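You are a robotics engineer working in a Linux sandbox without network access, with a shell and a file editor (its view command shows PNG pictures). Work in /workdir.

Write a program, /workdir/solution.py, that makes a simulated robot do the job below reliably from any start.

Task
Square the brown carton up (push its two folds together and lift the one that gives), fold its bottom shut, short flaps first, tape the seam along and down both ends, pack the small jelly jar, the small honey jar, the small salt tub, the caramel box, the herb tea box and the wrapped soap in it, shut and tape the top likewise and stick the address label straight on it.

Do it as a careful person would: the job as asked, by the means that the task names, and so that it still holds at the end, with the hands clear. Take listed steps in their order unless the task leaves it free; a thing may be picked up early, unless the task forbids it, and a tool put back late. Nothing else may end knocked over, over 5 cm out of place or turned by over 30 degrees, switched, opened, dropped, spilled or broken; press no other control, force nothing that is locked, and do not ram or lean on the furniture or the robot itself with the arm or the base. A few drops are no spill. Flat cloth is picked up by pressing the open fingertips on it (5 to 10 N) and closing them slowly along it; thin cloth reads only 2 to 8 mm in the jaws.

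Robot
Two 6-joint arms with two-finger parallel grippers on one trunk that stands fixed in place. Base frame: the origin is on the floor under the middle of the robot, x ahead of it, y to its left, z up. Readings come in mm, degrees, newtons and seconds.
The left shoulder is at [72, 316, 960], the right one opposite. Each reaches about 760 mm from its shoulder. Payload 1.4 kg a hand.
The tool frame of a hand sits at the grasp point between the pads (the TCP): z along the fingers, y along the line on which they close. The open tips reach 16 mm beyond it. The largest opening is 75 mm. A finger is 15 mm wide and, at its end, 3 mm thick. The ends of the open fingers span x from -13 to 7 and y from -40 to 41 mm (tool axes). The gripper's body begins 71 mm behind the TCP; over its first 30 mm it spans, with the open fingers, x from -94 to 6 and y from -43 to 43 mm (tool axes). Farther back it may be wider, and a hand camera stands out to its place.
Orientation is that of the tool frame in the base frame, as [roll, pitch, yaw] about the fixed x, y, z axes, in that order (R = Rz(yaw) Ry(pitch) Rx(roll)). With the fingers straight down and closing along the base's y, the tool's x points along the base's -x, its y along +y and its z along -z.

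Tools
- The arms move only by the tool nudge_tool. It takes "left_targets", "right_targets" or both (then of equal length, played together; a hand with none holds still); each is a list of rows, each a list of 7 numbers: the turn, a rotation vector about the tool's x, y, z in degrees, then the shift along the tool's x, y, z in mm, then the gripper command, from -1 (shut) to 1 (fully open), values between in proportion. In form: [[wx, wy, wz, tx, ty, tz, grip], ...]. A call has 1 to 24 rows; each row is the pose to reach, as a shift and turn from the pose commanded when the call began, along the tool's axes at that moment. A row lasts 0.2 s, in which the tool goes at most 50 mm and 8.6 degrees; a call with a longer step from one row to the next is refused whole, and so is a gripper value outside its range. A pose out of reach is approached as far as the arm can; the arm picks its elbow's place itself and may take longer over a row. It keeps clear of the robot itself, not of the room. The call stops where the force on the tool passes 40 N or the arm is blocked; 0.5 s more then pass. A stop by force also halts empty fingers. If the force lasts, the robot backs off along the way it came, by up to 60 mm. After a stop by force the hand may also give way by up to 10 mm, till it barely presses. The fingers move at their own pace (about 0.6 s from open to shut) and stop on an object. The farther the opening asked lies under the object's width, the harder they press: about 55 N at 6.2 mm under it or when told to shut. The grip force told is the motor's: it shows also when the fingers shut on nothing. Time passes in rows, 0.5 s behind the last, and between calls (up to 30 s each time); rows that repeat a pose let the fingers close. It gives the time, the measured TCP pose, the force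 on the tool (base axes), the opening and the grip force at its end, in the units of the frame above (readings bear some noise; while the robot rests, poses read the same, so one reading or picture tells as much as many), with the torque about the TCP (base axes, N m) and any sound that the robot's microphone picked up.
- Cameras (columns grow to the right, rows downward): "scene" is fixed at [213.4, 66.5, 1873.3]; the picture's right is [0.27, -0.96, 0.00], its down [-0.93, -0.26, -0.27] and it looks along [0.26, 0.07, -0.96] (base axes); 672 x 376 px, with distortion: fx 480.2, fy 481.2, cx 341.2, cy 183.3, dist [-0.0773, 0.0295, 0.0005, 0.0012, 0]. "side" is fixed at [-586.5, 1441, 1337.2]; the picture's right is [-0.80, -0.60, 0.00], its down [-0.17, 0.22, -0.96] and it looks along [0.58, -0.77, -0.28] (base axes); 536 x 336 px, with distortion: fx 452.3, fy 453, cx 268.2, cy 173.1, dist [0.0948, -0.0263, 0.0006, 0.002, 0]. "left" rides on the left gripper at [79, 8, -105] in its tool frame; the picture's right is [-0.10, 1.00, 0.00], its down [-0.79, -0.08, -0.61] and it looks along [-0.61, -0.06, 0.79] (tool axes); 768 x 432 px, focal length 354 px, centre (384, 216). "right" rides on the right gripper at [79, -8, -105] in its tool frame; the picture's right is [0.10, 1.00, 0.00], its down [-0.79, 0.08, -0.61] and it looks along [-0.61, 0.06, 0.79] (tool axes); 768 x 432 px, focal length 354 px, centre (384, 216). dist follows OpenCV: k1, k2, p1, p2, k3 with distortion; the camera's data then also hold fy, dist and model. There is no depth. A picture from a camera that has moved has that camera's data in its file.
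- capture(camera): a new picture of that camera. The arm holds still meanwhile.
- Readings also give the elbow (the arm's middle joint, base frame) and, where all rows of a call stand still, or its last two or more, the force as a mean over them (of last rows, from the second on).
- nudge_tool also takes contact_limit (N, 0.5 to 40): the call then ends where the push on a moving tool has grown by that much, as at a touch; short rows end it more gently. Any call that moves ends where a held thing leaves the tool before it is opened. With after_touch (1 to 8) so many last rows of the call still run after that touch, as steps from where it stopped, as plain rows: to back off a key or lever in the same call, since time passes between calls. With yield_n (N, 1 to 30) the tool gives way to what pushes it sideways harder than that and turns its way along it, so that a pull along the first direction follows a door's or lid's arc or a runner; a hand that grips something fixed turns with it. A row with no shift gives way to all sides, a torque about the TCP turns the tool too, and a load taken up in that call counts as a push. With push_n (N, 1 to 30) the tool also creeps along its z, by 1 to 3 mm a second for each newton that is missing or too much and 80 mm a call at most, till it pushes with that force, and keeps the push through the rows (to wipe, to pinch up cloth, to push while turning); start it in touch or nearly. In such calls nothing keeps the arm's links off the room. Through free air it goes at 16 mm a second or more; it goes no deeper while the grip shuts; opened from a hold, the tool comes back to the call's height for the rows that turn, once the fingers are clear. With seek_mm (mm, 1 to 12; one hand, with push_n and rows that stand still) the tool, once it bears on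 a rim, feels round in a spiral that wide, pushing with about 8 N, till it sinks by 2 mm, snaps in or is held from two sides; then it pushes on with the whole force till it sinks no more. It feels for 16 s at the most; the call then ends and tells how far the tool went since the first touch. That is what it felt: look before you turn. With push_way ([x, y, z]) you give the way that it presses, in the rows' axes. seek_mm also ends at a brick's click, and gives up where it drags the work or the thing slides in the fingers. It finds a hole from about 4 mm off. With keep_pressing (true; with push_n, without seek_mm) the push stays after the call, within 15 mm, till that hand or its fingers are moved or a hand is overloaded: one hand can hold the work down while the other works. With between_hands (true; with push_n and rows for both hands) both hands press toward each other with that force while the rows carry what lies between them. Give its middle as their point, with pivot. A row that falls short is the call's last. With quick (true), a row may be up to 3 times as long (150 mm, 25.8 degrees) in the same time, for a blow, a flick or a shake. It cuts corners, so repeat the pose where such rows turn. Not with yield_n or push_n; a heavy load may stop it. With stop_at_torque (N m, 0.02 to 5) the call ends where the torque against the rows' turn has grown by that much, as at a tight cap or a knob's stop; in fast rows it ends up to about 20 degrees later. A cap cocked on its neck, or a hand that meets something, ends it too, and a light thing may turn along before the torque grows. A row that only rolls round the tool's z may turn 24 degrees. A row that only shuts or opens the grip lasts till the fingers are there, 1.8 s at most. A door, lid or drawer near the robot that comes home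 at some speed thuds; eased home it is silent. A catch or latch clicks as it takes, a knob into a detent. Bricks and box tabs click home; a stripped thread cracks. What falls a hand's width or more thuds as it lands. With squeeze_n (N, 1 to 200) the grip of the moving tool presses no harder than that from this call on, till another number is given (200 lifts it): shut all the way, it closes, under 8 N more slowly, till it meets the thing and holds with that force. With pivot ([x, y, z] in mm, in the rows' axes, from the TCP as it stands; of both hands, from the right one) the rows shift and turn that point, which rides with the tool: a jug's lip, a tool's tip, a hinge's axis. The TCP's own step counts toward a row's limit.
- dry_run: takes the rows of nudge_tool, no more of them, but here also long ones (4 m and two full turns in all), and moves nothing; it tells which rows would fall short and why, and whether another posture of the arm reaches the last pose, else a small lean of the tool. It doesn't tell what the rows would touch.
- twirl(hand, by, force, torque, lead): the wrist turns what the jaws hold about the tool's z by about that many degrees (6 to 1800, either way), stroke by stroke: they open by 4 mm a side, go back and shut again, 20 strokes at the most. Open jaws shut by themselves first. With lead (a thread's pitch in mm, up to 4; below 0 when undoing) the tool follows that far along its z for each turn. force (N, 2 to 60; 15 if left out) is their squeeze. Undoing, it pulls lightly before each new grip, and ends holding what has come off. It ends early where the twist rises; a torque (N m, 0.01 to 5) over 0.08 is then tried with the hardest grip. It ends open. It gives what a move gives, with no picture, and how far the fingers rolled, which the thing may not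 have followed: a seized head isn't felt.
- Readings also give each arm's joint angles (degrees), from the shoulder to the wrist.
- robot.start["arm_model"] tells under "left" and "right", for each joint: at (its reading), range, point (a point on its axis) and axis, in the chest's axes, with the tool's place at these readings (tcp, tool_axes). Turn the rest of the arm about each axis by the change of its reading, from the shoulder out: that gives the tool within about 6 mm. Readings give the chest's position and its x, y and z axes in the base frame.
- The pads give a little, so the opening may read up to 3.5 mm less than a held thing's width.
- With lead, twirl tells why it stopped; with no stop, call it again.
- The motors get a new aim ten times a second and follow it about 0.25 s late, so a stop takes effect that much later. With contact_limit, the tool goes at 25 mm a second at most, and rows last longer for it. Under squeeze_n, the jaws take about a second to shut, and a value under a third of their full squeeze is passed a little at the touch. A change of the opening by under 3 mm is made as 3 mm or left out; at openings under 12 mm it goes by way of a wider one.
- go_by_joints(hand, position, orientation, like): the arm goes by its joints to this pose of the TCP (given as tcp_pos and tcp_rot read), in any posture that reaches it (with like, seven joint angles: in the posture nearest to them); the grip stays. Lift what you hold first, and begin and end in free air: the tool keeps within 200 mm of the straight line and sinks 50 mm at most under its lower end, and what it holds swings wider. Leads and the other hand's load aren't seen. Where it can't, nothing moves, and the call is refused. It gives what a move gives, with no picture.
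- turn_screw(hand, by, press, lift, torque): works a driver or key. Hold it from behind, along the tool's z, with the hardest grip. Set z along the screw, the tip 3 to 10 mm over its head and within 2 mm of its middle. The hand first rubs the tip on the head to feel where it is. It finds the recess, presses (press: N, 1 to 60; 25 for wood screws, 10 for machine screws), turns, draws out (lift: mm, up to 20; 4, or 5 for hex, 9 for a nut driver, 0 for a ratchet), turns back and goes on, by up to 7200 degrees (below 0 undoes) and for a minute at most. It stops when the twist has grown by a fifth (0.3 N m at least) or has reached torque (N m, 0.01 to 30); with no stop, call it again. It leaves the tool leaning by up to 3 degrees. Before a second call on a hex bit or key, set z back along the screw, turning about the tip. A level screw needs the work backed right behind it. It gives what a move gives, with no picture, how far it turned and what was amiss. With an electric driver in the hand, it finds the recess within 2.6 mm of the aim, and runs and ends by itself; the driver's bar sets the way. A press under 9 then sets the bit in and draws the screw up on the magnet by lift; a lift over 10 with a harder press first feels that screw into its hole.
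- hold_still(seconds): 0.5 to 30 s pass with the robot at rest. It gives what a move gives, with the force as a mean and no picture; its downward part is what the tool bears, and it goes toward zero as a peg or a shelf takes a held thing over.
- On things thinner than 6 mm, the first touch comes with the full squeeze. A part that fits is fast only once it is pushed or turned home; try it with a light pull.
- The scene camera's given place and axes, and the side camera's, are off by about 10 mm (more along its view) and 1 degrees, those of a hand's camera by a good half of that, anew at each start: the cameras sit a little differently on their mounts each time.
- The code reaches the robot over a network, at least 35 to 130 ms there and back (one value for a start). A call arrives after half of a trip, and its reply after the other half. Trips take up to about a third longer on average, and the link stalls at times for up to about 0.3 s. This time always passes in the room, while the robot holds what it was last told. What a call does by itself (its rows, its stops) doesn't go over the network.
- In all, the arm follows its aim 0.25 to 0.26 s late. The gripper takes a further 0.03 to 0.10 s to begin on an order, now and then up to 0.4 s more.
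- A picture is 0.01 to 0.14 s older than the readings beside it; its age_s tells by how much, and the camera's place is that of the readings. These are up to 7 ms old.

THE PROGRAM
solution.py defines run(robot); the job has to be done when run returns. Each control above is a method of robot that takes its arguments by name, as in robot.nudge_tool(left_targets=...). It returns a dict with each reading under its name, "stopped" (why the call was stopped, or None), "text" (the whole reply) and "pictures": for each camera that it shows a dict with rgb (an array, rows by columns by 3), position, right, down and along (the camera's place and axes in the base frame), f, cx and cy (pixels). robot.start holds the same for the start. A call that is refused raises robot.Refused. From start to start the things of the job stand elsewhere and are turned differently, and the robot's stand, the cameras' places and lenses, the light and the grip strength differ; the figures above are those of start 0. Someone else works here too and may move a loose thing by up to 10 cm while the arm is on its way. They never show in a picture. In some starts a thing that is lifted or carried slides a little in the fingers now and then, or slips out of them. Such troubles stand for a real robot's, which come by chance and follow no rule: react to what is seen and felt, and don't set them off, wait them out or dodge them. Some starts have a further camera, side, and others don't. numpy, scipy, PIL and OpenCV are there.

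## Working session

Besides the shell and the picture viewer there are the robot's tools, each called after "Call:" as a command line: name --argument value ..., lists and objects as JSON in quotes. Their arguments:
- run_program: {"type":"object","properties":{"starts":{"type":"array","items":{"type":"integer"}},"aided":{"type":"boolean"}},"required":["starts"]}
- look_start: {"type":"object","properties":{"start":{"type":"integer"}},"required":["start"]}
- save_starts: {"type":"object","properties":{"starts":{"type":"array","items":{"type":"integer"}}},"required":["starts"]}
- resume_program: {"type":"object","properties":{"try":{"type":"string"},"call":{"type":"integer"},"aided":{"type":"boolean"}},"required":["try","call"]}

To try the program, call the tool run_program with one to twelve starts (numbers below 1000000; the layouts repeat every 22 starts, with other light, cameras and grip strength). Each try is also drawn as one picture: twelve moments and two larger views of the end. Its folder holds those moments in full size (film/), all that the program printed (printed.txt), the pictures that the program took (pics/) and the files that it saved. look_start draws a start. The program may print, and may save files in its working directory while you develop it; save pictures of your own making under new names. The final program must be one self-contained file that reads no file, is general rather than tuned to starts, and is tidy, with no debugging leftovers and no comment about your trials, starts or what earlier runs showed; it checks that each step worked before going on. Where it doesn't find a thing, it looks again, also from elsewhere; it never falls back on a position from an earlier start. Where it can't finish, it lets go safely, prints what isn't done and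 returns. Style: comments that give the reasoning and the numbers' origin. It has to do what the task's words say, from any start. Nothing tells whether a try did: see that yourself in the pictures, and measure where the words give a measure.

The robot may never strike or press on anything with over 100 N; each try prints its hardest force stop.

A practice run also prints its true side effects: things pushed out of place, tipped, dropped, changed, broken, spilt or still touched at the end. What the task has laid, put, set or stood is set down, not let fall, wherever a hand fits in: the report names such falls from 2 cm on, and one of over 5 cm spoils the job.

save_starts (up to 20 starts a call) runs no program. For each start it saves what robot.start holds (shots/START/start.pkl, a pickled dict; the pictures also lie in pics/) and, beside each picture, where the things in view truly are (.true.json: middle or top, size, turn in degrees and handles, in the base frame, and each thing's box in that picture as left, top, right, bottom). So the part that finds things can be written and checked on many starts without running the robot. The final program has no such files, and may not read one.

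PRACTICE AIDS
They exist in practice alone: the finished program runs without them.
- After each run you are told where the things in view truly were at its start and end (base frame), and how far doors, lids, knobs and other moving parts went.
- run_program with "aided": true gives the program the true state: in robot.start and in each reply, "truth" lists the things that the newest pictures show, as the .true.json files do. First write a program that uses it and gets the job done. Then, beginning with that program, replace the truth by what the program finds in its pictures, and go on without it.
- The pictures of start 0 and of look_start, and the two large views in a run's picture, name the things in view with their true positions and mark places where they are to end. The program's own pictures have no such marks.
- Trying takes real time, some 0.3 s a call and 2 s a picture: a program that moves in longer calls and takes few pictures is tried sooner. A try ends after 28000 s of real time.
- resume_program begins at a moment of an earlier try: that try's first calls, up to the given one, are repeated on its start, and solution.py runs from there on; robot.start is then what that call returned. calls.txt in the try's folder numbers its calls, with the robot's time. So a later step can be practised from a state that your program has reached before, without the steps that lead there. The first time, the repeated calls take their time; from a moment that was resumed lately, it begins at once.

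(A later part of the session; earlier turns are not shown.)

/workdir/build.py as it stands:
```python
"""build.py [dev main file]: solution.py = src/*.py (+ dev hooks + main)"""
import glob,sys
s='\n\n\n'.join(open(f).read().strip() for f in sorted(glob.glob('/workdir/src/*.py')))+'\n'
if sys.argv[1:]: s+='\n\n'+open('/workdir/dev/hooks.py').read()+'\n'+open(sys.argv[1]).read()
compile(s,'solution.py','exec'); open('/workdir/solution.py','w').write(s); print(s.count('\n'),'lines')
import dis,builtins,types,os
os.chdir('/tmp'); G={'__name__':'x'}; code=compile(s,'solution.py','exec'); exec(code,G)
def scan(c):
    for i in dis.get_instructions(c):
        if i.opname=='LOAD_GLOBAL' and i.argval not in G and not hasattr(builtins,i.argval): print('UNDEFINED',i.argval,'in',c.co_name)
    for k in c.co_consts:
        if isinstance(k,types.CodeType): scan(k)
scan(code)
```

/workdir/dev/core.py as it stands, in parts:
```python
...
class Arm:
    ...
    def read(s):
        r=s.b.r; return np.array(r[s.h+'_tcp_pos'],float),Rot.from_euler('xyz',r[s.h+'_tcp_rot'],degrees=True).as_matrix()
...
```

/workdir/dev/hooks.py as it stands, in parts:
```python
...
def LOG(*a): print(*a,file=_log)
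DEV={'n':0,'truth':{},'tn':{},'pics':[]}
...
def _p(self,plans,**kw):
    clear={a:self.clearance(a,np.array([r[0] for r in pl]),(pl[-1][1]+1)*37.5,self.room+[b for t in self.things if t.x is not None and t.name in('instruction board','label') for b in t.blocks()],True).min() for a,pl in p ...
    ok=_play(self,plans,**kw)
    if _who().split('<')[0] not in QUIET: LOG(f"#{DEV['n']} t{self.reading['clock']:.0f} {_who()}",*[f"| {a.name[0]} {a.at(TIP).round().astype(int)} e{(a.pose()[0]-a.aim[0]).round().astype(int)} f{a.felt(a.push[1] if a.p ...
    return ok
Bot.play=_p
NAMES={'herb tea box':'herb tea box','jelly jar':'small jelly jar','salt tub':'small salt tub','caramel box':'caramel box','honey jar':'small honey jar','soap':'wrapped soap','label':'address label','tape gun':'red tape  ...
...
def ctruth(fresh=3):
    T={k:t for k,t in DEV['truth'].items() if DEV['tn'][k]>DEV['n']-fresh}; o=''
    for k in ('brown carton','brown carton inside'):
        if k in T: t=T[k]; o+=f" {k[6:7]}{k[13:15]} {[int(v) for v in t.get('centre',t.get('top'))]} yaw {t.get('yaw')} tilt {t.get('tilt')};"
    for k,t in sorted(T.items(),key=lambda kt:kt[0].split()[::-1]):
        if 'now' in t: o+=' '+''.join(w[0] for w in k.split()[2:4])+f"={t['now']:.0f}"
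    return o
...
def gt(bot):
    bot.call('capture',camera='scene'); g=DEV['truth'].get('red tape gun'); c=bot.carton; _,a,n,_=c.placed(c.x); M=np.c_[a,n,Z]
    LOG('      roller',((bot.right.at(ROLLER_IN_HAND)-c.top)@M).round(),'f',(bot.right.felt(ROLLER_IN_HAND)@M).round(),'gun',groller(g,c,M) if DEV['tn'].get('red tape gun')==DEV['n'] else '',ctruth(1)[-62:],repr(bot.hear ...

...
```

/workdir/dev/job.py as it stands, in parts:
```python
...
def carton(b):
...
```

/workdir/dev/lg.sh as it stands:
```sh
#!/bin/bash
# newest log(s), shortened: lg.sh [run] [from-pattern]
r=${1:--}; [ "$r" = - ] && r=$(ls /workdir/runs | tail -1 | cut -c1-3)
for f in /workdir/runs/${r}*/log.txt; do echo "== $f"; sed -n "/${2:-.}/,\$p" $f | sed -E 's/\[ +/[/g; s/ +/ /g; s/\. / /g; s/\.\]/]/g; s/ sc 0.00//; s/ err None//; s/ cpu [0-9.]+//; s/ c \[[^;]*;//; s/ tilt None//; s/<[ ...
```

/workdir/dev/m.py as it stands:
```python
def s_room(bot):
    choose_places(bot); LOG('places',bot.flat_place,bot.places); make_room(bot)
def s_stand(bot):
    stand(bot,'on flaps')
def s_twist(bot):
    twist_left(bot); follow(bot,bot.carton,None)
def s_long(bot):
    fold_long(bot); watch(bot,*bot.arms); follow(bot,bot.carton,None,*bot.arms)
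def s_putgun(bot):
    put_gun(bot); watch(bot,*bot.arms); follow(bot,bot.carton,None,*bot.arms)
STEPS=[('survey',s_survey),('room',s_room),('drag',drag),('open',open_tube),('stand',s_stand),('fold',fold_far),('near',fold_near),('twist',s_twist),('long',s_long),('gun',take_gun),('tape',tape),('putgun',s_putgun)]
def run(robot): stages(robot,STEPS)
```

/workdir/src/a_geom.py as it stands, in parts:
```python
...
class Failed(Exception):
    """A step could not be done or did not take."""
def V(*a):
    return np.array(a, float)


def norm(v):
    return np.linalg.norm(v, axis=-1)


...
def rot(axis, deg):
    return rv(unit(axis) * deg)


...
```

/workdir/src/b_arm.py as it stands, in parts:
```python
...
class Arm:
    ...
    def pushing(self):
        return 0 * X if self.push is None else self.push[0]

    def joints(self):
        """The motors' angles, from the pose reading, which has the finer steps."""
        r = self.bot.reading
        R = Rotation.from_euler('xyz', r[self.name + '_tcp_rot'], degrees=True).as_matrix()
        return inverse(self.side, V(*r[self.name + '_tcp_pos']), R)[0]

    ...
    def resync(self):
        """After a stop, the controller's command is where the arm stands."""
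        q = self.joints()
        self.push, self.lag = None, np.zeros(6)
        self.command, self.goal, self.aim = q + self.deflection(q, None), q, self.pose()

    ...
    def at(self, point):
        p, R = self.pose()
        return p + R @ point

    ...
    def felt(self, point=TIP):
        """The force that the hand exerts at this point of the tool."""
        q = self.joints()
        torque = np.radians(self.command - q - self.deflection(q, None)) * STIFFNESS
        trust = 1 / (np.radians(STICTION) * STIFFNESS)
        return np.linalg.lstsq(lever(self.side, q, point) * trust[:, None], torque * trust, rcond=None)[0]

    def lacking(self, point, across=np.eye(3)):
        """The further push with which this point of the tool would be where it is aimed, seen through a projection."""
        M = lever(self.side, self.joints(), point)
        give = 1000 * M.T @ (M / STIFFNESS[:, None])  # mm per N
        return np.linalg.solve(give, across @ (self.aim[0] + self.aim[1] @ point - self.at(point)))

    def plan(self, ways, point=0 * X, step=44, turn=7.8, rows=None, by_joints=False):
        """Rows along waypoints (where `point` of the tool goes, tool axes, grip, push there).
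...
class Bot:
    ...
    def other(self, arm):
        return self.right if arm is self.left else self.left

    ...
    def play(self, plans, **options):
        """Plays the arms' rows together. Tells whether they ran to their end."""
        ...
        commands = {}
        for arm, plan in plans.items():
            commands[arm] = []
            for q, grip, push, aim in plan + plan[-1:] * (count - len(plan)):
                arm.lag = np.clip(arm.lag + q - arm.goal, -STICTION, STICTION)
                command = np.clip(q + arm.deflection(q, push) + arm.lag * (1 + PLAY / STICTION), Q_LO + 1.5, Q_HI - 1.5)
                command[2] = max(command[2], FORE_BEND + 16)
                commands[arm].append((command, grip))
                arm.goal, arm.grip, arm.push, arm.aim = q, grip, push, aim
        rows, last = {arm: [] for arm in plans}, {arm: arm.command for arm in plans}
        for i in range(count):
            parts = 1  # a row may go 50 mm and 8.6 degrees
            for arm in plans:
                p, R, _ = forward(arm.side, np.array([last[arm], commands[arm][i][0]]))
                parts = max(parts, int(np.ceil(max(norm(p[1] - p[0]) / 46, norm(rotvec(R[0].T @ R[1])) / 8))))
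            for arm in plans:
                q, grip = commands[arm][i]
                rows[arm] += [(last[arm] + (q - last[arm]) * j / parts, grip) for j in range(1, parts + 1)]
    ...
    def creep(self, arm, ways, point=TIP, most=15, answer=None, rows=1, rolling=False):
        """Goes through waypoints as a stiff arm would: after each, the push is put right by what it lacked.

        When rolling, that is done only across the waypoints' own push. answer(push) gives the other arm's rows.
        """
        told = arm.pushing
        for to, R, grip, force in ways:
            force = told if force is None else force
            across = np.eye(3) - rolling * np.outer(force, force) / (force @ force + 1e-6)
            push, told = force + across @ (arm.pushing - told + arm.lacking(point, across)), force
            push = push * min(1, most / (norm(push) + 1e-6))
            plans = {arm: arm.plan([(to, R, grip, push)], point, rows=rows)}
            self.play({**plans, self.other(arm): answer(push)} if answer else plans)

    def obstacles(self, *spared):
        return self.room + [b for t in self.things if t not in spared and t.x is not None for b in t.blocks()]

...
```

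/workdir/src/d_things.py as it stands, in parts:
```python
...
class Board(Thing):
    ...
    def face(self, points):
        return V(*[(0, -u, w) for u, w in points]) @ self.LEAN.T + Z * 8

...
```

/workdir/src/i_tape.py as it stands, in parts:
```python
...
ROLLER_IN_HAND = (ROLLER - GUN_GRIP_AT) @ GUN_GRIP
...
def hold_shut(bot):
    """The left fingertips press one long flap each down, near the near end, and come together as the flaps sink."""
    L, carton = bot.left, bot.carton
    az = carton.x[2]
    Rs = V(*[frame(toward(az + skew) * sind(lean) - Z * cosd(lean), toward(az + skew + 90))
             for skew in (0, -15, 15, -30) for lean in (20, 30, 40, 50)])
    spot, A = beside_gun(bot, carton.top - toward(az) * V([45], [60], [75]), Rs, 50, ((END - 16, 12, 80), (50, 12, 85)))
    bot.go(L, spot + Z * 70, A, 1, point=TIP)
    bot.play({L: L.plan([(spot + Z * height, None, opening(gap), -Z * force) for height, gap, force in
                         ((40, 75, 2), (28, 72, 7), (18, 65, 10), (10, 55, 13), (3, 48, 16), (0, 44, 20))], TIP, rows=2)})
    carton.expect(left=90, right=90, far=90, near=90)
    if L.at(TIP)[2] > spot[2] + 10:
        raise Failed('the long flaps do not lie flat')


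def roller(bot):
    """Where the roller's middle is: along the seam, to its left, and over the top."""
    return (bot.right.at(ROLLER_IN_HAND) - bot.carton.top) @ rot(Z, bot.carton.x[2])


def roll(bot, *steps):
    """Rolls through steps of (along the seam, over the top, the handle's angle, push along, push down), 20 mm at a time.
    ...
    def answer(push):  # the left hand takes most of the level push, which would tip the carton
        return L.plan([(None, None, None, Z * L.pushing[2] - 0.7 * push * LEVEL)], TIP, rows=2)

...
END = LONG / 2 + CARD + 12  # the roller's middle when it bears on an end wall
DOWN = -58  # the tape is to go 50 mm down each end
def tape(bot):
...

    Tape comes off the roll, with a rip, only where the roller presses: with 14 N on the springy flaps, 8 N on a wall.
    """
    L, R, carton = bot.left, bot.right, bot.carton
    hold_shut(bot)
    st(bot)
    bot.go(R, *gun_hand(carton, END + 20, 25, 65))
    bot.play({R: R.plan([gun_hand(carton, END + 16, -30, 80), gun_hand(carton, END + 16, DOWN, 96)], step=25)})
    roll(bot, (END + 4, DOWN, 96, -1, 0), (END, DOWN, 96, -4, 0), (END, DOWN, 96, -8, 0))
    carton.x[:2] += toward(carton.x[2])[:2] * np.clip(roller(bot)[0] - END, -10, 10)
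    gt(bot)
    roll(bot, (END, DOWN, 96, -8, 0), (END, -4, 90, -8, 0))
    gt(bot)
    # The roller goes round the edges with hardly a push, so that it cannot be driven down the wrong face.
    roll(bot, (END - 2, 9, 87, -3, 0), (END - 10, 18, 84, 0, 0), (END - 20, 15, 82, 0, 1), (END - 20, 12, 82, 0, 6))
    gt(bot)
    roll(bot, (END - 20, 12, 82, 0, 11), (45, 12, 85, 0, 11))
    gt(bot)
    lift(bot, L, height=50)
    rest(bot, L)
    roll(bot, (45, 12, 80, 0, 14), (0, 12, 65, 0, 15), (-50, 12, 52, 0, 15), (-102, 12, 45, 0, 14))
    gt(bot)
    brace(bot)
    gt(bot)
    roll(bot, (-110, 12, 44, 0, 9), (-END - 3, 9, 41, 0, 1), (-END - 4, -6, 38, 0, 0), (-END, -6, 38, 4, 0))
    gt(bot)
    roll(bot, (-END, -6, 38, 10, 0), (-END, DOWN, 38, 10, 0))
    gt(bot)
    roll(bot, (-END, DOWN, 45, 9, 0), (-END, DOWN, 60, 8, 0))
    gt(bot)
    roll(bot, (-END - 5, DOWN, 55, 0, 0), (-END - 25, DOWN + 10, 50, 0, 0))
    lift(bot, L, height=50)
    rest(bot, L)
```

Call:
resume_program --try "064_start1" --call 215 --aided true

```text
start 1: the program ran to its end; ended at 331 s after 27 calls; force stops 0; side effects: parcel back bottom is still touched; parcel front bottom is still touched; parcel gun is still touched; picture: runs/066_start1/film.png
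truly, at the start (base frame, mm): brown carton middle [539.0, -40.0, 722.0], turned -100.0 degrees; small jelly jar middle [438.0, 242.0, 751.0], turned -137.0 degrees; brown carton inside top [495.0, -32.0, 798.0], turned -100.0 degrees; small honey jar middle [545.0, 364.0, 751.0], turned -42.0 degrees; small salt tub middle [525.0, 496.0, 750.0], turned 70.0 degrees; caramel box middle [377.0, -52.0, 750.0], turned -107.0 degrees; herb tea box middle [419.0, -373.0, 752.0], turned -89.0 degrees; wrapped soap middle [419.0, -461.0, 737.0], turned -116.0 degrees; address label middle [659.0, 353.0, 795.0], turned -99.0 degrees; brown carton back bottom flap middle [427.0, -173.0, 731.0], turned to 0.0 degrees (shut 90.0, open 0.0); brown carton right bottom flap middle [425.0, -208.0, 724.0], turned to -0.0 degrees (shut 90.0, open 0.0); brown carton front bottom flap middle [452.0, -25.0, 722.0], turned to 0.0 degrees (shut 90.0, open 0.0); brown carton left bottom flap middle [461.0, 9.0, 728.0], turned to 0.0 degrees (shut 90.0, open 0.0); brown carton back wall middle [514.0, -188.0, 731.0], turned to 178.0 degrees (shut 90.0, open 0.0); brown carton left wall middle [545.0, -5.0, 728.0], turned to 2.0 degrees (shut 90.0, open 0.0); brown carton back top flap middle [602.0, -203.0, 731.0], turned to 0.0 degrees (shut 90.0, open 0.0)
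truly, at the end (base frame, mm): brown carton middle [429.0, -101.0, 846.0], turned -29.0 degrees; small jelly jar middle [439.0, 286.0, 751.0], turned -137.0 degrees; brown carton inside top [465.0, -33.0, 891.0], turned -29.0 degrees; small honey jar middle [545.0, 364.0, 751.0], turned -42.0 degrees; small salt tub middle [525.0, 496.0, 750.0], turned 70.0 degrees; caramel box middle [525.0, -397.0, 750.0], turned -106.0 degrees; herb tea box middle [419.0, -373.0, 752.0], turned -89.0 degrees; wrapped soap middle [419.0, -461.0, 737.0], turned -116.0 degrees; address label middle [659.0, 353.0, 795.0], turned -99.0 degrees; brown carton left bottom flap middle [403.0, -1.0, 893.0], turned to 90.0 degrees (shut 90.0, open 0.0); brown carton back bottom flap middle [490.0, -3.0, 897.0], turned to 90.3 degrees (shut 90.0, open 0.0); brown carton front bottom flap middle [447.0, -67.0, 897.0], turned to 90.3 degrees (shut 90.0, open 0.0); red tape gun middle [593.0, -90.0, 1020.0], turned -38.0 degrees; brown carton left wall middle [370.0, 19.0, 846.0], turned to 87.5 degrees (shut 90.0, open 0.0); brown carton back wall middle [508.0, 31.0, 846.0], turned to 92.5 degrees (shut 90.0, open 0.0); brown carton right bottom flap middle [534.0, -69.0, 893.0], turned to 90.0 degrees (shut 90.0, open 0.0)
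truly, parts that move: brown carton back bottom flap turns from 90 (shut) to 0 (open) degrees: 0 at the start, 0 to 90.3 on the way, 90.3 at the end; brown carton right bottom flap turns from 90 (shut) to 0 (open) degrees: -0 at the start, -0 to 90 on the way, 90 at the end; brown carton front bottom flap turns from 90 (shut) to 0 (open) degrees: 0 at the start, 0 to 90.3 on the way, 90.3 at the end; brown carton left bottom flap turns from 90 (shut) to 0 (open) degrees: 0 at the start, 0 to 90 on the way, 90 at the end; brown carton back wall turns from 90 (shut) to 0 (open) degrees: 178 at the start, 92.5 to 178 on the way, 92.5 at the end; brown carton left wall turns from 90 (shut) to 0 (open) degrees: 2 at the start, 2 to 87.5 on the way, 87.5 at the end; brown carton back top flap turns from 90 (shut) to 0 (open) degrees: 0 at the start, 0 to 0 on the way, 0 at the end; brown carton left top flap turns from 90 (shut) to 0 (open) degrees: 0.3 at the start, 0.3 to 0.3 on the way, 0.3 at the end
FAILED tape Failed('the left arm was stopped on its way')
```

```bash
cd /workdir && dev/lg.sh
```

```text
== /workdir/runs/066_start1/log.txt
restored /workdir/runs/065_start1/ck_tape.key
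CKPT tape call 215 t 295
#216 t297 go | l [437 -3 970] e[0 1 1] f[0.6 -0.3 -0.9] g75
#217 t300 hold_shut | l [432 2 903] e[-4 5 4] f[2.2 -2 -25.2] g44
 TRUE cin [469, -26, 891] yaw -29.0; bb=89 fb=90 lb=90 rb=90 bw=93 lw=87
#220 t311 go | r [572 -50 1101] e[0 3 -7] f[-1.3 -0.8 1.6] g22
#221 t313 tape | r [657 -101 1025] e[1 -1 1] f[-0.7 -0.3 0.3] g22
 roller [126 -0 -54] f [-8 0 -0] gun ('true', [126.0, -3.0, -55.0], 91) 891] yaw -29.0; bb=90 fb=90 lb=90 rb=90 bw=92 lw=88 ''
 ! 228 heard: rip
 roller [125 0 -3] f [-8 0 -0] gun ('true', [125.0, 0.0, -7.0], 91) 891] yaw -29.0; bb=90 fb=90 lb=90 rb=90 bw=92 lw=88 'heard: rip'
 roller [120 -17 -4] f [-2 2 -4] gun ('true', [124.0, -20.0, -9.0], 88) 891] yaw -29.0; bb=90 fb=90 lb=90 rb=90 bw=92 lw=88 ''
 ! 237 heard: rip
 ! 238 heard: rip
 ! 239 right hand out of reach, approached as far as the arm can: row 2 (row 2: the arm would meet the other arm; short by 15.0 mm and 4.0 degrees)
 roller [99 -4 -31] f [-0 0 -0] gun ('true', [124.0, -5.0, -29.0], 88) 891] yaw -29.0; bb=90 fb=90 lb=90 rb=90 bw=92 lw=88 'heard: ripheard: rip'
 ! 241 left hand out of reach, approached as far as the arm can: row 1 (row 1: the arm would meet the other arm; short by 39.0 mm and 4.0 degrees)
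#241 t330 lift | l [424 -4 896] e[0 0 0] f[0 0 0] g44
 ! 242 left hand out of reach, approached as far as the arm can: row 1 (row 1: the arm would meet the other arm; short by 30.0 mm and 0.0 degrees)
#242 t331 go | l [424 -4 896] e[0 0 0] f[0 0 0] g44
FAILED tape the left arm was stopped on its way
```

```bash
cd /workdir && ls runs/066_start1/film runs/066_start1/pics | tr '\n' ' '; tail -22 runs/066_start1/calls.txt | cut -c1-200 | head -20; python3 - <<'E'
import cv2,glob,numpy as np
fs=sorted(glob.glob('/workdir/runs/066_start1/pics/*scene.png'))[-3:]
ims=[cv2.resize(cv2.imread(f)[60:280,240:460],None,fx=2.6,fy=2.6,interpolation=cv2.INTER_CUBIC) for f in fs]
cv2.imwrite('/workdir/v/a.png',np.hstack(ims))
print(cv2.imread('/workdir/runs/066_start1/film.png').shape)
E
```

```text
runs/066_start1/film: 00_294s.png 01_300s.png 02_300s.png 03_316s.png 04_316s.png 05_316s.png 06_321s.png 07_321s.png 08_325s.png 09_330s.png 10_330s.png 11_331s.png  runs/066_start1/pics: 254_scene.json 254_scene.png 262_scene.json 262_scene.png 267_scene.json 267_scene.png 272_scene.json 272_scene.png 277_scene.json 277_scene.png 221 313.2 s nudge_tool
222 314.2 s nudge_tool
223 315.4 s nudge_tool
224 316.4 s nudge_tool
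225 316.5 s capture
226 317.5 s nudge_tool
227 318.6 s nudge_tool
228 319.6 s nudge_tool
229 320.6 s nudge_tool
230 320.7 s capture
231 322.1 s nudge_tool
232 323.1 s nudge_tool
233 324.1 s nudge_tool
234 325.1 s nudge_tool
235 325.2 s capture
236 326.2 s nudge_tool
237 327.4 s nudge_tool
238 328.4 s nudge_tool
239 329.4 s nudge_tool
240 329.5 s capture
(1000, 1280, 3)
```

View /workdir/v/a.png

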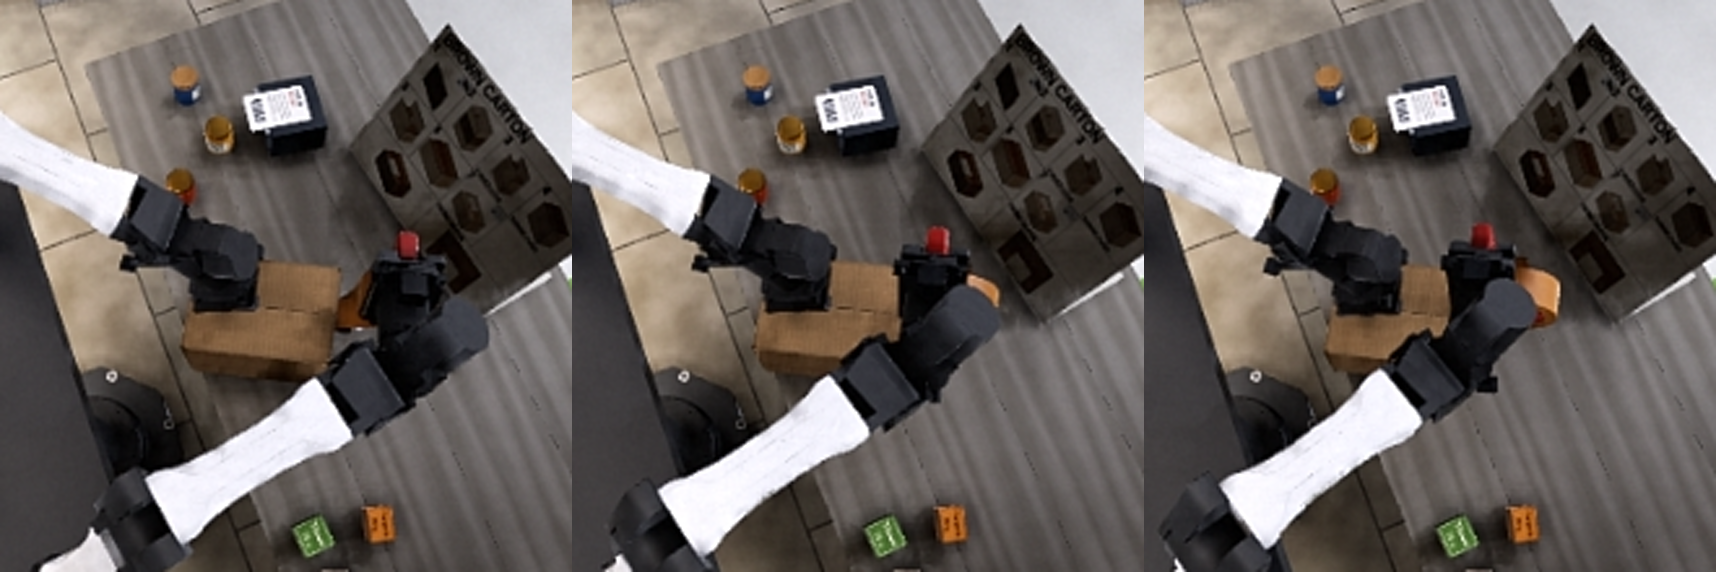

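```bash
cd /workdir && python3 - <<'E'
s=open('dev/hooks.py').read()
s=s.replace("    return ok\nBot.play=_p","""    elif DEV.get('rolllog',1):
        R=self.right; M=rot(Z,self.carton.x[2]); LOG('   r',DEV['n'],roller(self).round(),'e',((R.at(ROLLER_IN_HAND)-R.aim[0]-R.aim[1]@ROLLER_IN_HAND)@M).round(),'push',(R.pushing@M).round(1),'f',(R.felt(ROLLER_IN_HAND)@M).round(1),'dq',(R.joints()-R.goal).round(1))
    return ok\nBot.play=_p""")
open('dev/hooks.py','w').write(s)
s=open('src/i_tape.py').read()
s=s.replace("    roll(bot, (END - 2, 9, 87, -3, 0), (END - 10, 18, 84, 0, 0), (END - 20, 15, 82, 0, 1), (END - 20, 12, 82, 0, 6))\n    gt(bot)\n",
"    for k in ((END - 2, 9, 87, -3, 0), (END - 2, 18, 84, 0, 0), (END - 2, 18, 84, 0, 0), (END - 20, 15, 82, 0, 1), (END - 20, 12, 82, 0, 6)):\n        roll(bot,k); gt(bot)\n    raise Failed('stop')\n")
open('/tmp/i_tape.bak','w').write(open('src/i_tape.py').read())
open('src/i_tape.py','w').write(s)
E
python3 build.py dev/m.py; cp /tmp/i_tape.bak src/i_tape.py
```

```text
2098 lines
```

Call:
resume_program --try "064_start1" --call 215 --aided true

```text
start 1: the program ran to its end; ended at 329 s after 25 calls; force stops 0; side effects: parcel back bottom is still touched; parcel front bottom is still touched; parcel gun is still touched; picture: runs/067_start1/film.png
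truly, at the start (base frame, mm): brown carton middle [539.0, -40.0, 722.0], turned -100.0 degrees; small jelly jar middle [438.0, 242.0, 751.0], turned -137.0 degrees; brown carton inside top [495.0, -32.0, 798.0], turned -100.0 degrees; small honey jar middle [545.0, 364.0, 751.0], turned -42.0 degrees; small salt tub middle [525.0, 496.0, 750.0], turned 70.0 degrees; caramel box middle [377.0, -52.0, 750.0], turned -107.0 degrees; herb tea box middle [419.0, -373.0, 752.0], turned -89.0 degrees; wrapped soap middle [419.0, -461.0, 737.0], turned -116.0 degrees; address label middle [659.0, 353.0, 795.0], turned -99.0 degrees; brown carton back bottom flap middle [427.0, -173.0, 731.0], turned to 0.0 degrees (shut 90.0, open 0.0); brown carton right bottom flap middle [425.0, -208.0, 724.0], turned to -0.0 degrees (shut 90.0, open 0.0); brown carton front bottom flap middle [452.0, -25.0, 722.0], turned to 0.0 degrees (shut 90.0, open 0.0); brown carton left bottom flap middle [461.0, 9.0, 728.0], turned to 0.0 degrees (shut 90.0, open 0.0); brown carton back wall middle [514.0, -188.0, 731.0], turned to 178.0 degrees (shut 90.0, open 0.0); brown carton left wall middle [545.0, -5.0, 728.0], turned to 2.0 degrees (shut 90.0, open 0.0); brown carton back top flap middle [602.0, -203.0, 731.0], turned to 0.0 degrees (shut 90.0, open 0.0)
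truly, at the end (base frame, mm): brown carton middle [432.0, -95.0, 846.0], turned -29.0 degrees; small jelly jar middle [439.0, 286.0, 751.0], turned -137.0 degrees; brown carton inside top [469.0, -28.0, 891.0], turned -29.0 degrees; small honey jar middle [545.0, 364.0, 751.0], turned -42.0 degrees; small salt tub middle [525.0, 496.0, 750.0], turned 70.0 degrees; caramel box middle [525.0, -397.0, 750.0], turned -106.0 degrees; herb tea box middle [419.0, -373.0, 752.0], turned -89.0 degrees; wrapped soap middle [419.0, -461.0, 737.0], turned -116.0 degrees; address label middle [659.0, 353.0, 795.0], turned -99.0 degrees; brown carton left bottom flap middle [407.0, 5.0, 893.0], turned to 90.0 degrees (shut 90.0, open 0.0); brown carton back bottom flap middle [494.0, 3.0, 897.0], turned to 90.2 degrees (shut 90.0, open 0.0); brown carton front bottom flap middle [451.0, -62.0, 897.0], turned to 90.3 degrees (shut 90.0, open 0.0); red tape gun middle [601.0, -109.0, 1033.0], turned -48.0 degrees; brown carton left wall middle [374.0, 25.0, 846.0], turned to 87.5 degrees (shut 90.0, open 0.0); brown carton back wall middle [512.0, 36.0, 846.0], turned to 92.5 degrees (shut 90.0, open 0.0); brown carton right bottom flap middle [537.0, -64.0, 893.0], turned to 90.0 degrees (shut 90.0, open 0.0)
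truly, parts that move: brown carton back bottom flap turns from 90 (shut) to 0 (open) degrees: 0 at the start, 0 to 90.2 on the way, 90.2 at the end; brown carton right bottom flap turns from 90 (shut) to 0 (open) degrees: -0 at the start, -0 to 90 on the way, 90 at the end; brown carton front bottom flap turns from 90 (shut) to 0 (open) degrees: 0 at the start, 0 to 90.3 on the way, 90.3 at the end; brown carton left bottom flap turns from 90 (shut) to 0 (open) degrees: 0 at the start, 0 to 90 on the way, 90 at the end; brown carton back wall turns from 90 (shut) to 0 (open) degrees: 178 at the start, 92.5 to 178 on the way, 92.5 at the end; brown carton left wall turns from 90 (shut) to 0 (open) degrees: 2 at the start, 2 to 87.5 on the way, 87.5 at the end; brown carton back top flap turns from 90 (shut) to 0 (open) degrees: 0 at the start, 0 to 0 on the way, 0 at the end; brown carton left top flap turns from 90 (shut) to 0 (open) degrees: 0.3 at the start, 0.3 to 0.3 on the way, 0.3 at the end
FAILED tape Failed('stop')
```

```bash
cd /workdir && dev/lg.sh - '#221' | sed -E 's/[0-9]+\] yaw.*//'
```

```text
== /workdir/runs/067_start1/log.txt
#221 t313 tape | r [657 -101 1026] e[1 -1 2] f[-1.2 -0.6 0.2] g22
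 r 222 [123 -3 -69] e [-7 -3 -11] push [-1 0.3 -0.5] f [-0.8 0.4 -0.5] dq [-0 0.7 1 -0.4 -0.4 0.8]
 r 223 [125 -0 -57] e [-1 -0 1] push [-4 -0.3 1.4] f [-4.2 0.6 0.4] dq [-0.1 -0.2 0.4 -0.5 -0.3 0.8]
 r 224 [123 -1 -56] e [-3 -1 2] push [-8 -0.1 1.2] f [-8.4 0.5 -0.1] dq [-0.1 -0.7 1.1 -0.7 0 1.2]
 roller [126 -1 -56] f [-8 0 -0] gun ('true', [126.0, -3.0, -58.0], 91) 
 r 226 [126 -0 -59] e [0 -0 -1] push [-8 0.5 -0.5] f [-8.3 1.2 -1.6] dq [-0.2 -0 0.5 -0.9 -0 0.9]
 r 227 [125 -1 -52] e [-1 -1 -12] push [-8 0.4 -0.3] f [-8 -0.5 -0.1] dq [0 0.8 1 -0.9 0.1 0.1]
 ! 228 heard: rip
 r 228 [125 -2 -20] e [-1 -2 2] push [-8 -0.9 2.2] f [-7.8 0.3 0 ] dq [-0.3 -0 -0.3 0.4 -0.3 0.7]
 ! 229 heard: rip
 r 229 [125 1 -1] e [-1 1 3] push [-8 -0.1 1.5] f [-7.7 0.4 -0.6] dq [-0.2 -0.1 -0.2 -0.4 -0.4 0.9]
 roller [125 1 -1] f [-8 0 -1] gun ('true', [126.0, -2.0, -4.0], 91) 
 ! 231 heard: rip
 r 231 [74 4 13] e [-50 4 4] push [-3 0.2 -0.6] f [0.3 0.3 -2.6] dq [1.2 0.1 -0.7 2.8 -4.3 4.1]
 roller [74 4 13] f [0 0 -3] gun ('true', [71.0, 8.0, 12.0], 91) 
 ! 233 heard: rip
 r 233 [167 -10 10] e [43 -10 -8] push [3 -1.8 -0.2] f [-0.2 -1.4 2 ] dq [-0.7 0.9 0 -1.7 4.7 -3.8]
 roller [167 -10 10] f [-0 -1 2] gun ('true', [175.0, -15.0, 10.0], 89) 
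 r 235 [72 4 21] e [-52 4 3] push [-3.5 -0.8 3.2] f [-0.1 -1 1.5] dq [1.2 -0.7 0.6 2 -4.4 4.7]
 roller [72 4 21] f [-0 -1 1] gun ('true', [66.0, 8.0, 21.0], 91) 
 ! 237 heard: snap
 r 237 [148 -18 3] e [42 -18 -12] push [3.1 -2.1 -1 ] f [-0.1 -0.9 1.4] dq [-1.1 0.9 0.3 -0.5 5 -4 ]
 roller [148 -18 3] f [-0 -1 1] gun ('true', [155.0, -23.0, 2.0], 88) 
 r 239 [123 -16 -8] e [17 -16 -20] push [-2.7 1.6 -6 ] f [-4.7 2 -2.6] dq [-0.4 1 1.1 0.4 3.1 -2 ]
 roller [123 -16 -8] f [-5 2 -3] gun ('true', [124.0, -20.0, -14.0], 87) 
FAILED tape stop
```

```bash
cd /workdir && python3 - <<'E'
s=open('src/b_arm.py').read()
a=s.index("        told = arm.pushing\n"); b=s.index("    def obstacles(self")
s=s[:a]+'''        for to, R, grip, force in ways:
            force = arm.pushing - arm.trim if force is None else force
            across = np.eye(3) - rolling * np.outer(force, force) / (force @ force + 1e-6)
            push = force + across @ (arm.trim + arm.lacking(point, across))
            push = push * min(1, most / (norm(push) + 1e-6))
            plans = {arm: arm.plan([(to, R, grip, push)], point, rows=rows)}
            if self.play({**plans, self.other(arm): answer(push)} if answer else plans):
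                arm.trim = push - force

'''+s[b:]
s=s.replace("                arm.goal, arm.grip, arm.push, arm.aim = q, grip, push, aim\n","                arm.goal, arm.grip, arm.push, arm.aim, arm.trim = q, grip, push, aim, 0 * X\n")
s=s.replace("        self.push, self.lag = None, np.zeros(6)\n        self.command","        self.push, self.trim, self.lag = None, 0 * X, np.zeros(6)\n        self.command")
open('src/b_arm.py','w').write(s)
s=open('src/i_tape.py').read()
s=s.replace("roll(bot, (END + 4, DOWN, 96, -1, 0), (END, DOWN, 96, -4, 0), (END, DOWN, 96, -8, 0))","roll(bot, (END, DOWN, 96, -0.5, 0), (END, DOWN, 96, -4, 0), (END, DOWN, 96, -8, 0))")
s=s.replace("roll(bot, (END, DOWN, 96, -8, 0), (END, -4, 90, -8, 0))","roll(bot, (END, DOWN + 14, 96, -8, 0), (END, -5, 90, -8, 0))")
s=s.replace("with hardly a push, so that it cannot be driven down the wrong face.","without a push: on so soft an arm, one newton would throw it 15 mm.")
s=s.replace("roll(bot, (END - 2, 9, 87, -3, 0), (END - 10, 18, 84, 0, 0), (END - 20, 15, 82, 0, 1), (END - 20, 12, 82, 0, 6))",
 "roll(bot, (END, -4, 90, -0.5, 0), (END, 16, 86, 0, 0), (END - 10, 19, 84, 0, 0), (END - 22, 17, 82, 0, 0), (END - 22, 12, 82, 0, 4))")
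s=s.replace("roll(bot, (END - 20, 12, 82, 0, 11), (45, 12, 85, 0, 11))","roll(bot, (END - 22, 12, 82, 0, 11), (60, 12, 82, 0, 11))")
s=s.replace("roll(bot, (45, 12, 80, 0, 14), (0, 12, 65, 0, 15)","roll(bot, (55, 12, 78, 0, 14), (0, 12, 65, 0, 15)")
s=s.replace("V([45], [60], [75]), Rs, 50, ((END - 16, 12, 80), (50, 12, 85)))","V([60], [75]), Rs, 50, ((END - 16, 12, 80), (45, 12, 85)))")
s=s.replace("roll(bot, (-110, 12, 44, 0, 9), (-END - 3, 9, 41, 0, 1), (-END - 4, -6, 38, 0, 0), (-END, -6, 38, 4, 0))",
 "roll(bot, (-106, 12, 44, 0, 0.5), (-END, 14, 42, 0, 0), (-END - 6, 8, 40, 0, 0), (-END - 5, -8, 38, 0, 0), (-END, -8, 38, 3, 0))")
s=s.replace("roll(bot, (-END, -6, 38, 10, 0), (-END, DOWN","roll(bot, (-END, -8, 38, 10, 0), (-END, DOWN")
s=s.replace("roll(bot, (-END - 5, DOWN, 55, 0, 0), (-END - 25, DOWN + 10, 50, 0, 0))","roll(bot, (-END, DOWN, 55, 0.5, 0), (-END - 25, DOWN + 10, 50, 0, 0))")
open('src/i_tape.py','w').write(s)
s=open('dev/hooks.py').read()
s=s.replace(",'f',(R.felt(ROLLER_IN_HAND)@M).round(1),'dq',(R.joints()-R.goal).round(1))",")").replace("'push',(R.pushing@M).round(1)","'p',(R.pushing@M).round()")
s=s.replace("ctruth(1)[-62:],repr(bot.heard[-60:]))","ctruth(1).split('cin')[-1][:62])")
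open('dev/hooks.py','w').write(s)
E
python3 build.py dev/m.py
```

```text
2097 lines
```

Call:
resume_program --try "064_start1" --call 215 --aided true

```text
start 1: the program ran to its end; ended at 423 s after 92 calls; force stops 0; side effects: parcel left is still touched; picture: runs/068_start1/film.png
truly, at the start (base frame, mm): brown carton middle [539.0, -40.0, 722.0], turned -100.0 degrees; small jelly jar middle [438.0, 242.0, 751.0], turned -137.0 degrees; brown carton inside top [495.0, -32.0, 798.0], turned -100.0 degrees; small honey jar middle [545.0, 364.0, 751.0], turned -42.0 degrees; small salt tub middle [525.0, 496.0, 750.0], turned 70.0 degrees; caramel box middle [377.0, -52.0, 750.0], turned -107.0 degrees; herb tea box middle [419.0, -373.0, 752.0], turned -89.0 degrees; wrapped soap middle [419.0, -461.0, 737.0], turned -116.0 degrees; address label middle [659.0, 353.0, 795.0], turned -99.0 degrees; brown carton back bottom flap middle [427.0, -173.0, 731.0], turned to 0.0 degrees (shut 90.0, open 0.0); brown carton right bottom flap middle [425.0, -208.0, 724.0], turned to -0.0 degrees (shut 90.0, open 0.0); brown carton front bottom flap middle [452.0, -25.0, 722.0], turned to 0.0 degrees (shut 90.0, open 0.0); brown carton left bottom flap middle [461.0, 9.0, 728.0], turned to 0.0 degrees (shut 90.0, open 0.0); brown carton back wall middle [514.0, -188.0, 731.0], turned to 178.0 degrees (shut 90.0, open 0.0); brown carton left wall middle [545.0, -5.0, 728.0], turned to 2.0 degrees (shut 90.0, open 0.0); brown carton back top flap middle [602.0, -203.0, 731.0], turned to 0.0 degrees (shut 90.0, open 0.0)
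truly, at the end (base frame, mm): brown carton middle [276.0, 84.0, 828.0], turned -20.0 degrees; small jelly jar middle [439.0, 286.0, 751.0], turned -137.0 degrees; brown carton inside top [284.0, 157.0, 878.0], turned -20.0 degrees; small honey jar middle [545.0, 364.0, 751.0], turned -42.0 degrees; small salt tub middle [525.0, 496.0, 750.0], turned 70.0 degrees; caramel box middle [520.0, -396.0, 750.0], turned -110.0 degrees; herb tea box middle [419.0, -373.0, 752.0], turned -89.0 degrees; wrapped soap middle [419.0, -461.0, 737.0], turned -116.0 degrees; address label middle [659.0, 353.0, 795.0], turned -99.0 degrees; brown carton back wall middle [316.0, 232.0, 842.0], turned to 87.6 degrees (shut 90.0, open 0.0); brown carton back bottom flap middle [288.0, 196.0, 886.0], turned to 89.9 degrees (shut 90.0, open 0.0); brown carton right bottom flap middle [346.0, 133.0, 903.0], turned to 89.7 degrees (shut 90.0, open 0.0); brown carton right wall middle [396.0, 123.0, 870.0], turned to 92.4 degrees (shut 90.0, open 0.0); brown carton front bottom flap middle [271.0, 120.0, 880.0], turned to 89.8 degrees (shut 90.0, open 0.0); brown carton back top flap middle [346.0, 231.0, 758.0], turned to 1.2 degrees (shut 90.0, open 0.0); brown carton front top flap middle [306.0, 84.0, 744.0], turned to -0.7 degrees (shut 90.0, open 0.0)
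truly, parts that move: brown carton back bottom flap turns from 90 (shut) to 0 (open) degrees: 0 at the start, 0 to 90.3 on the way, 89.9 at the end; brown carton right bottom flap turns from 90 (shut) to 0 (open) degrees: -0 at the start, -0 to 90 on the way, 89.7 at the end; brown carton front bottom flap turns from 90 (shut) to 0 (open) degrees: 0 at the start, 0 to 90.3 on the way, 89.8 at the end; brown carton left bottom flap turns from 90 (shut) to 0 (open) degrees: 0 at the start, 0 to 90 on the way, 89.7 at the end; brown carton back wall turns from 90 (shut) to 0 (open) degrees: 178 at the start, 87.6 to 178 on the way, 87.6 at the end; brown carton left wall turns from 90 (shut) to 0 (open) degrees: 2 at the start, 2 to 92.4 on the way, 92.4 at the end; brown carton back top flap turns from 90 (shut) to 0 (open) degrees: 0 at the start, 0 to 1.7 on the way, 1.2 at the end; brown carton left top flap turns from 90 (shut) to 0 (open) degrees: 0.3 at the start, 0.3 to 0.3 on the way, 0.3 at the end
FAILED putgun Failed('the carton is not to be seen')
```

```bash
cd /workdir && dev/lg.sh - '#221' | sed -E 's/ tilt.*//'
```

```text
== /workdir/runs/068_start1/log.txt
#221 t313 tape | r [657 -101 1025] e[1 -1 1] f[-1 -0.6 0.6] g22
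 r 222 [122 -2 -67] e [-4 -2 -9] p [-0 0 -0]
 r 223 [125 -0 -62] e [-1 -0 -4] p [-4 -1 1]
 r 224 [124 -0 -59] e [-2 -0 -1] p [-8 -1 2]
 roller [126 -0 -59] f [-8 -1 2] gun ('true', [124.0, -4.0, -62.0], 90) [470, -27, 891] yaw -29.0; bb=90 fb=90 lb=90 rb=90 
 ! 226 heard: rip
 r 226 [125 -2 -39] e [-1 -2 5] p [-8 -1 2]
 r 227 [124 -0 -28] e [-2 -0 -4] p [-8 0 1]
 ! 228 heard: rip
 r 228 [124 -0 -4] e [-2 -0 1] p [-8 -0 2]
 roller [124 -0 -4] f [-8 0 -0] gun ('true', [125.0, -2.0, -8.0], 91) [470, -27, 891] yaw -29.0; bb=90 fb=90 lb=90 rb=90 
 r 230 [124 2 1] e [-2 2 5] p [-0 -0 2]
 r 231 [132 5 19] e [6 5 3] p [0 0 1]
 r 232 [115 -1 18] e [-1 -1 -1] p [-0 -1 1]
 r 233 [104 2 19] e [0 2 2] p [-0 -1 1]
 ! 234 heard: rip
 r 234 [113 -1 11] e [9 -1 -1] p [-0 -1 -4]
 roller [113 -1 11] f [-0 -1 -4] gun ('true', [120.0, -9.0, 3.0], 90) [470, -27, 891] yaw -29.0; bb=90 fb=90 lb=90 rb=90 
 r 236 [120 -49 -45] e [16 -49 -57] p [-1 -1 -11]
 ! 237 heard: snap, rip
 r 237 [121 -12 -43] e [31 -12 -55] p [-1 7 -11]
 r 238 [120 -2 -26] e [45 -2 -38] p [-3 8 -11]
 r 239 [118 -2 -21] e [58 -2 -33] p [-6 7 -11]
 roller [118 -2 -21] f [-11 -0 0] gun ('true', [124.0, -4.0, -30.0], 88) [466, -33, 891] yaw -29.0; bb=90 fb=90 lb=90 rb=90 
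 ! 241 left hand out of reach, approached as far as the arm can: row 1 (row 1: the arm would meet the other arm; short by 11.0 mm and 1.0 degrees)
#241 t331 lift | l [408 3 900] e[0 0 0] f[0 0 0] g44
 ! 242 heard: rip, snap
#242 t334 go | l [241 334 964] e[-1 4 -9] f[2.6 -3 1.2] g44
 r 243 [20 -60 -75] e [-35 -60 -87] p [2 3 -14]
 r 244 [37 17 -22] e [0 17 -34] p [4 12 -13]
 r 245 [-17 -46 -73] e [-36 -46 -85] p [3 7 -15]
 r 246 [2 39 6] e [2 39 -6] p [6 13 -11]
 r 247 [-92 -161 -113] e [-75 -161 -125] p [0 -2 -15]
 r 248 [-39 -6 -31] e [-6 -6 -43] p [7 11 -13]
 r 249 [-60 -0 -28] e [-10 -0 -40] p [8 11 -12]
 r 250 [-67 -4 -24] e [0 -4 -36] p [8 11 -12]
 r 251 [-84 -4 -22] e [0 -4 -34] p [8 11 -12]
 r 252 [-95 -4 -18] e [7 -4 -30] p [8 11 -12]
 roller [-95 -4 -18] f [-1 0 -2] gun ('true', [-90.0, 6.0, -24.0], 88) [286, 125, 879] yaw -33.0; bb=90 fb=90 lb=90 rb=90 
#254 t351 go | l [462 17 867] e[-21 1 -66] f[1.7 4 12.8] g0
 ! 255 left hand out of reach, approached as far as the arm can: row 6 (row 6: the arm would meet the other arm; short by 6.0 mm and 1.0 degrees)
#255 t353 brace | l [428 43 812] e[0 0 0] f[0 0 0] g0
 roller [-101 -3 -22] f [0 1 -2] gun ('true', [-97.0, 7.0, -27.0], 88) [286, 125, 879] yaw -33.0; bb=90 fb=90 rb=90 ft=1 r
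 ! 257 right hand out of reach, approached as far as the arm can: row 1 (row 1: the arm would meet the other arm; short by 30.0 mm and 5.0 degrees)
 r 257 [-103 -2 -26] e [-0 -0 -0] p [0 0 0]
 ! 258 right hand out of reach, approached as far as the arm can: row 1 (row 1: the arm would meet the other arm; short by 31.0 mm and 3.0 degrees)
 r 258 [-103 -3 -26] e [-0 -0 0] p [0 0 0]
 r 259 [-104 -28 -20] e [28 -28 -28] p [0 0 0]
 ! 260 right hand out of reach, approached as far as the arm can: row 2 (row 2: the arm would meet the other arm; short by 24.0 mm and 6.0 degrees)
 r 260 [-110 -29 -19] e [0 0 0] p [0 0 0]
 ! 261 right hand out of reach, approached as far as the arm can: row 1 (row 1: the arm would meet the other arm; short by 5.0 mm and 3.0 degrees)
 r 261 [-110 -29 -19] e [-0 -0 -0] p [0 0 0]
 roller [-110 -29 -19] f [-0 -0 0] gun ('true', [-98.0, -7.0, -23.0], 91) [284, 139, 878] yaw -27.0; bb=90 fb=90 rb=90 ft=-1 
 r 263 [-105 -26 -13] e [21 -26 -5] p [10 0 0]
 ! 264 right hand out of reach, approached as far as the arm can: row 1 (row 1: the arm would meet the other arm; short by 12.0 mm and 4.0 degrees)
 r 264 [-97 -32 -9] e [-0 -0 0] p [0 0 0]
 r 265 [-87 -21 -16] e [39 -21 25] p [10 0 0]
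 r 266 [-93 7 -22] e [33 7 36] p [10 11 -10]
 roller [-93 7 -22] f [2 5 -9] gun ('true', [-88.0, 1.0, -27.0], 92) [287, 144, 879] yaw -26.0; bb=90 fb=90 rb=90 ft=-3 
 r 268 [-102 19 -25] e [24 19 33] p [6 12 -12]
 ! 269 right hand out of reach, approached as far as the arm can: row 2 (row 2: the arm would meet the other arm; short by 10.0 mm and 1.0 degrees)
 r 269 [-107 20 -33] e [-0 -0 0] p [0 0 0]
 ! 270 right hand out of reach, approached as far as the arm can: row 1 (row 1: the arm would meet the other arm; short by 45.0 mm and 6.0 degrees)
 r 270 [-107 20 -33] e [-0 -0 0] p [0 0 0]
 roller [-107 20 -33] f [-0 -0 0] gun ('true', [-100.0, 7.0, -32.0], 89) [286, 147, 879] yaw -25.0; fb=90 rb=90 bt=2 ft=-4 r
 ! 272 the left forearm leant on something, up to 4 N
 r 272 [-114 12 -40] e [12 12 18] p [0 0 0]
 r 273 [-114 4 -36] e [24 4 17] p [0 1 -3]
 r 274 [-119 -10 -31] e [32 -10 17] p [-4 -2 -2]
#275 t370 lift | l [408 65 812] e[-18 20 -50] f[3.3 0 18.2] g0
#276 t374 go | l [245 342 973] e[2 11 -1] f[0.5 -3.8 -8.5] g0
CKPT putgun call 276 t 374
#278 t385 go | r [608 -431 800] e[17 30 -27] f[0.8 -7 11.5] g22
#279 t387 lay_gun | r [617 -425 727] e[25 35 -2] f[0.8 -7.7 3.9] g22 CLEAR-6
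#280 t388 lay_gun | r [617 -425 726] e[25 35 -1] f[1.1 -7.5 3.4] g22
#281 t389 lay_gun | r [601 -418 722] e[10 42 -6] f[5.2 -8.4 1.5] g75
#282 t390 lay_gun | r [601 -427 783] e[11 34 -34] f[3.7 -8.6 10.1] g75
#283 t393 go | l [304 244 966] e[0 9 -20] f[0.1 -3.7 12.3] g75
#284 t398 go | r [315 -224 975] e[10 8 -12] f[-0.2 -2.8 8.2] g75
#288 t400 go | l [304 243 966] e[-1 9 -20] f[-0 -3.6 12.8] g75
#289 t401 go | r [315 -224 974] e[10 8 -12] f[-0.3 -2.8 8.3] g75
#293 t406 go | l [322 510 985] e[11 7 10] f[0.4 -1.9 -19 ] g75
#294 t408 go | r [326 -338 946] e[16 12 -13] f[0.7 -1.3 0.9] g75
#298 t412 go | l [431 490 964] e[8 6 -1] f[4.6 -3 -5.5] g75
#299 t414 go | r [415 -300 926] e[12 18 -18] f[3.6 -5.5 15.7] g75
#303 t420 go | l [347 295 901] e[-4 15 -21] f[6.3 -0.9 11.5] g75
#304 t423 go | r [343 -8 885] e[-14 12 -14] f[2.7 -5.2 3.4] g75
FAILED putgun the carton is not to be seen
```

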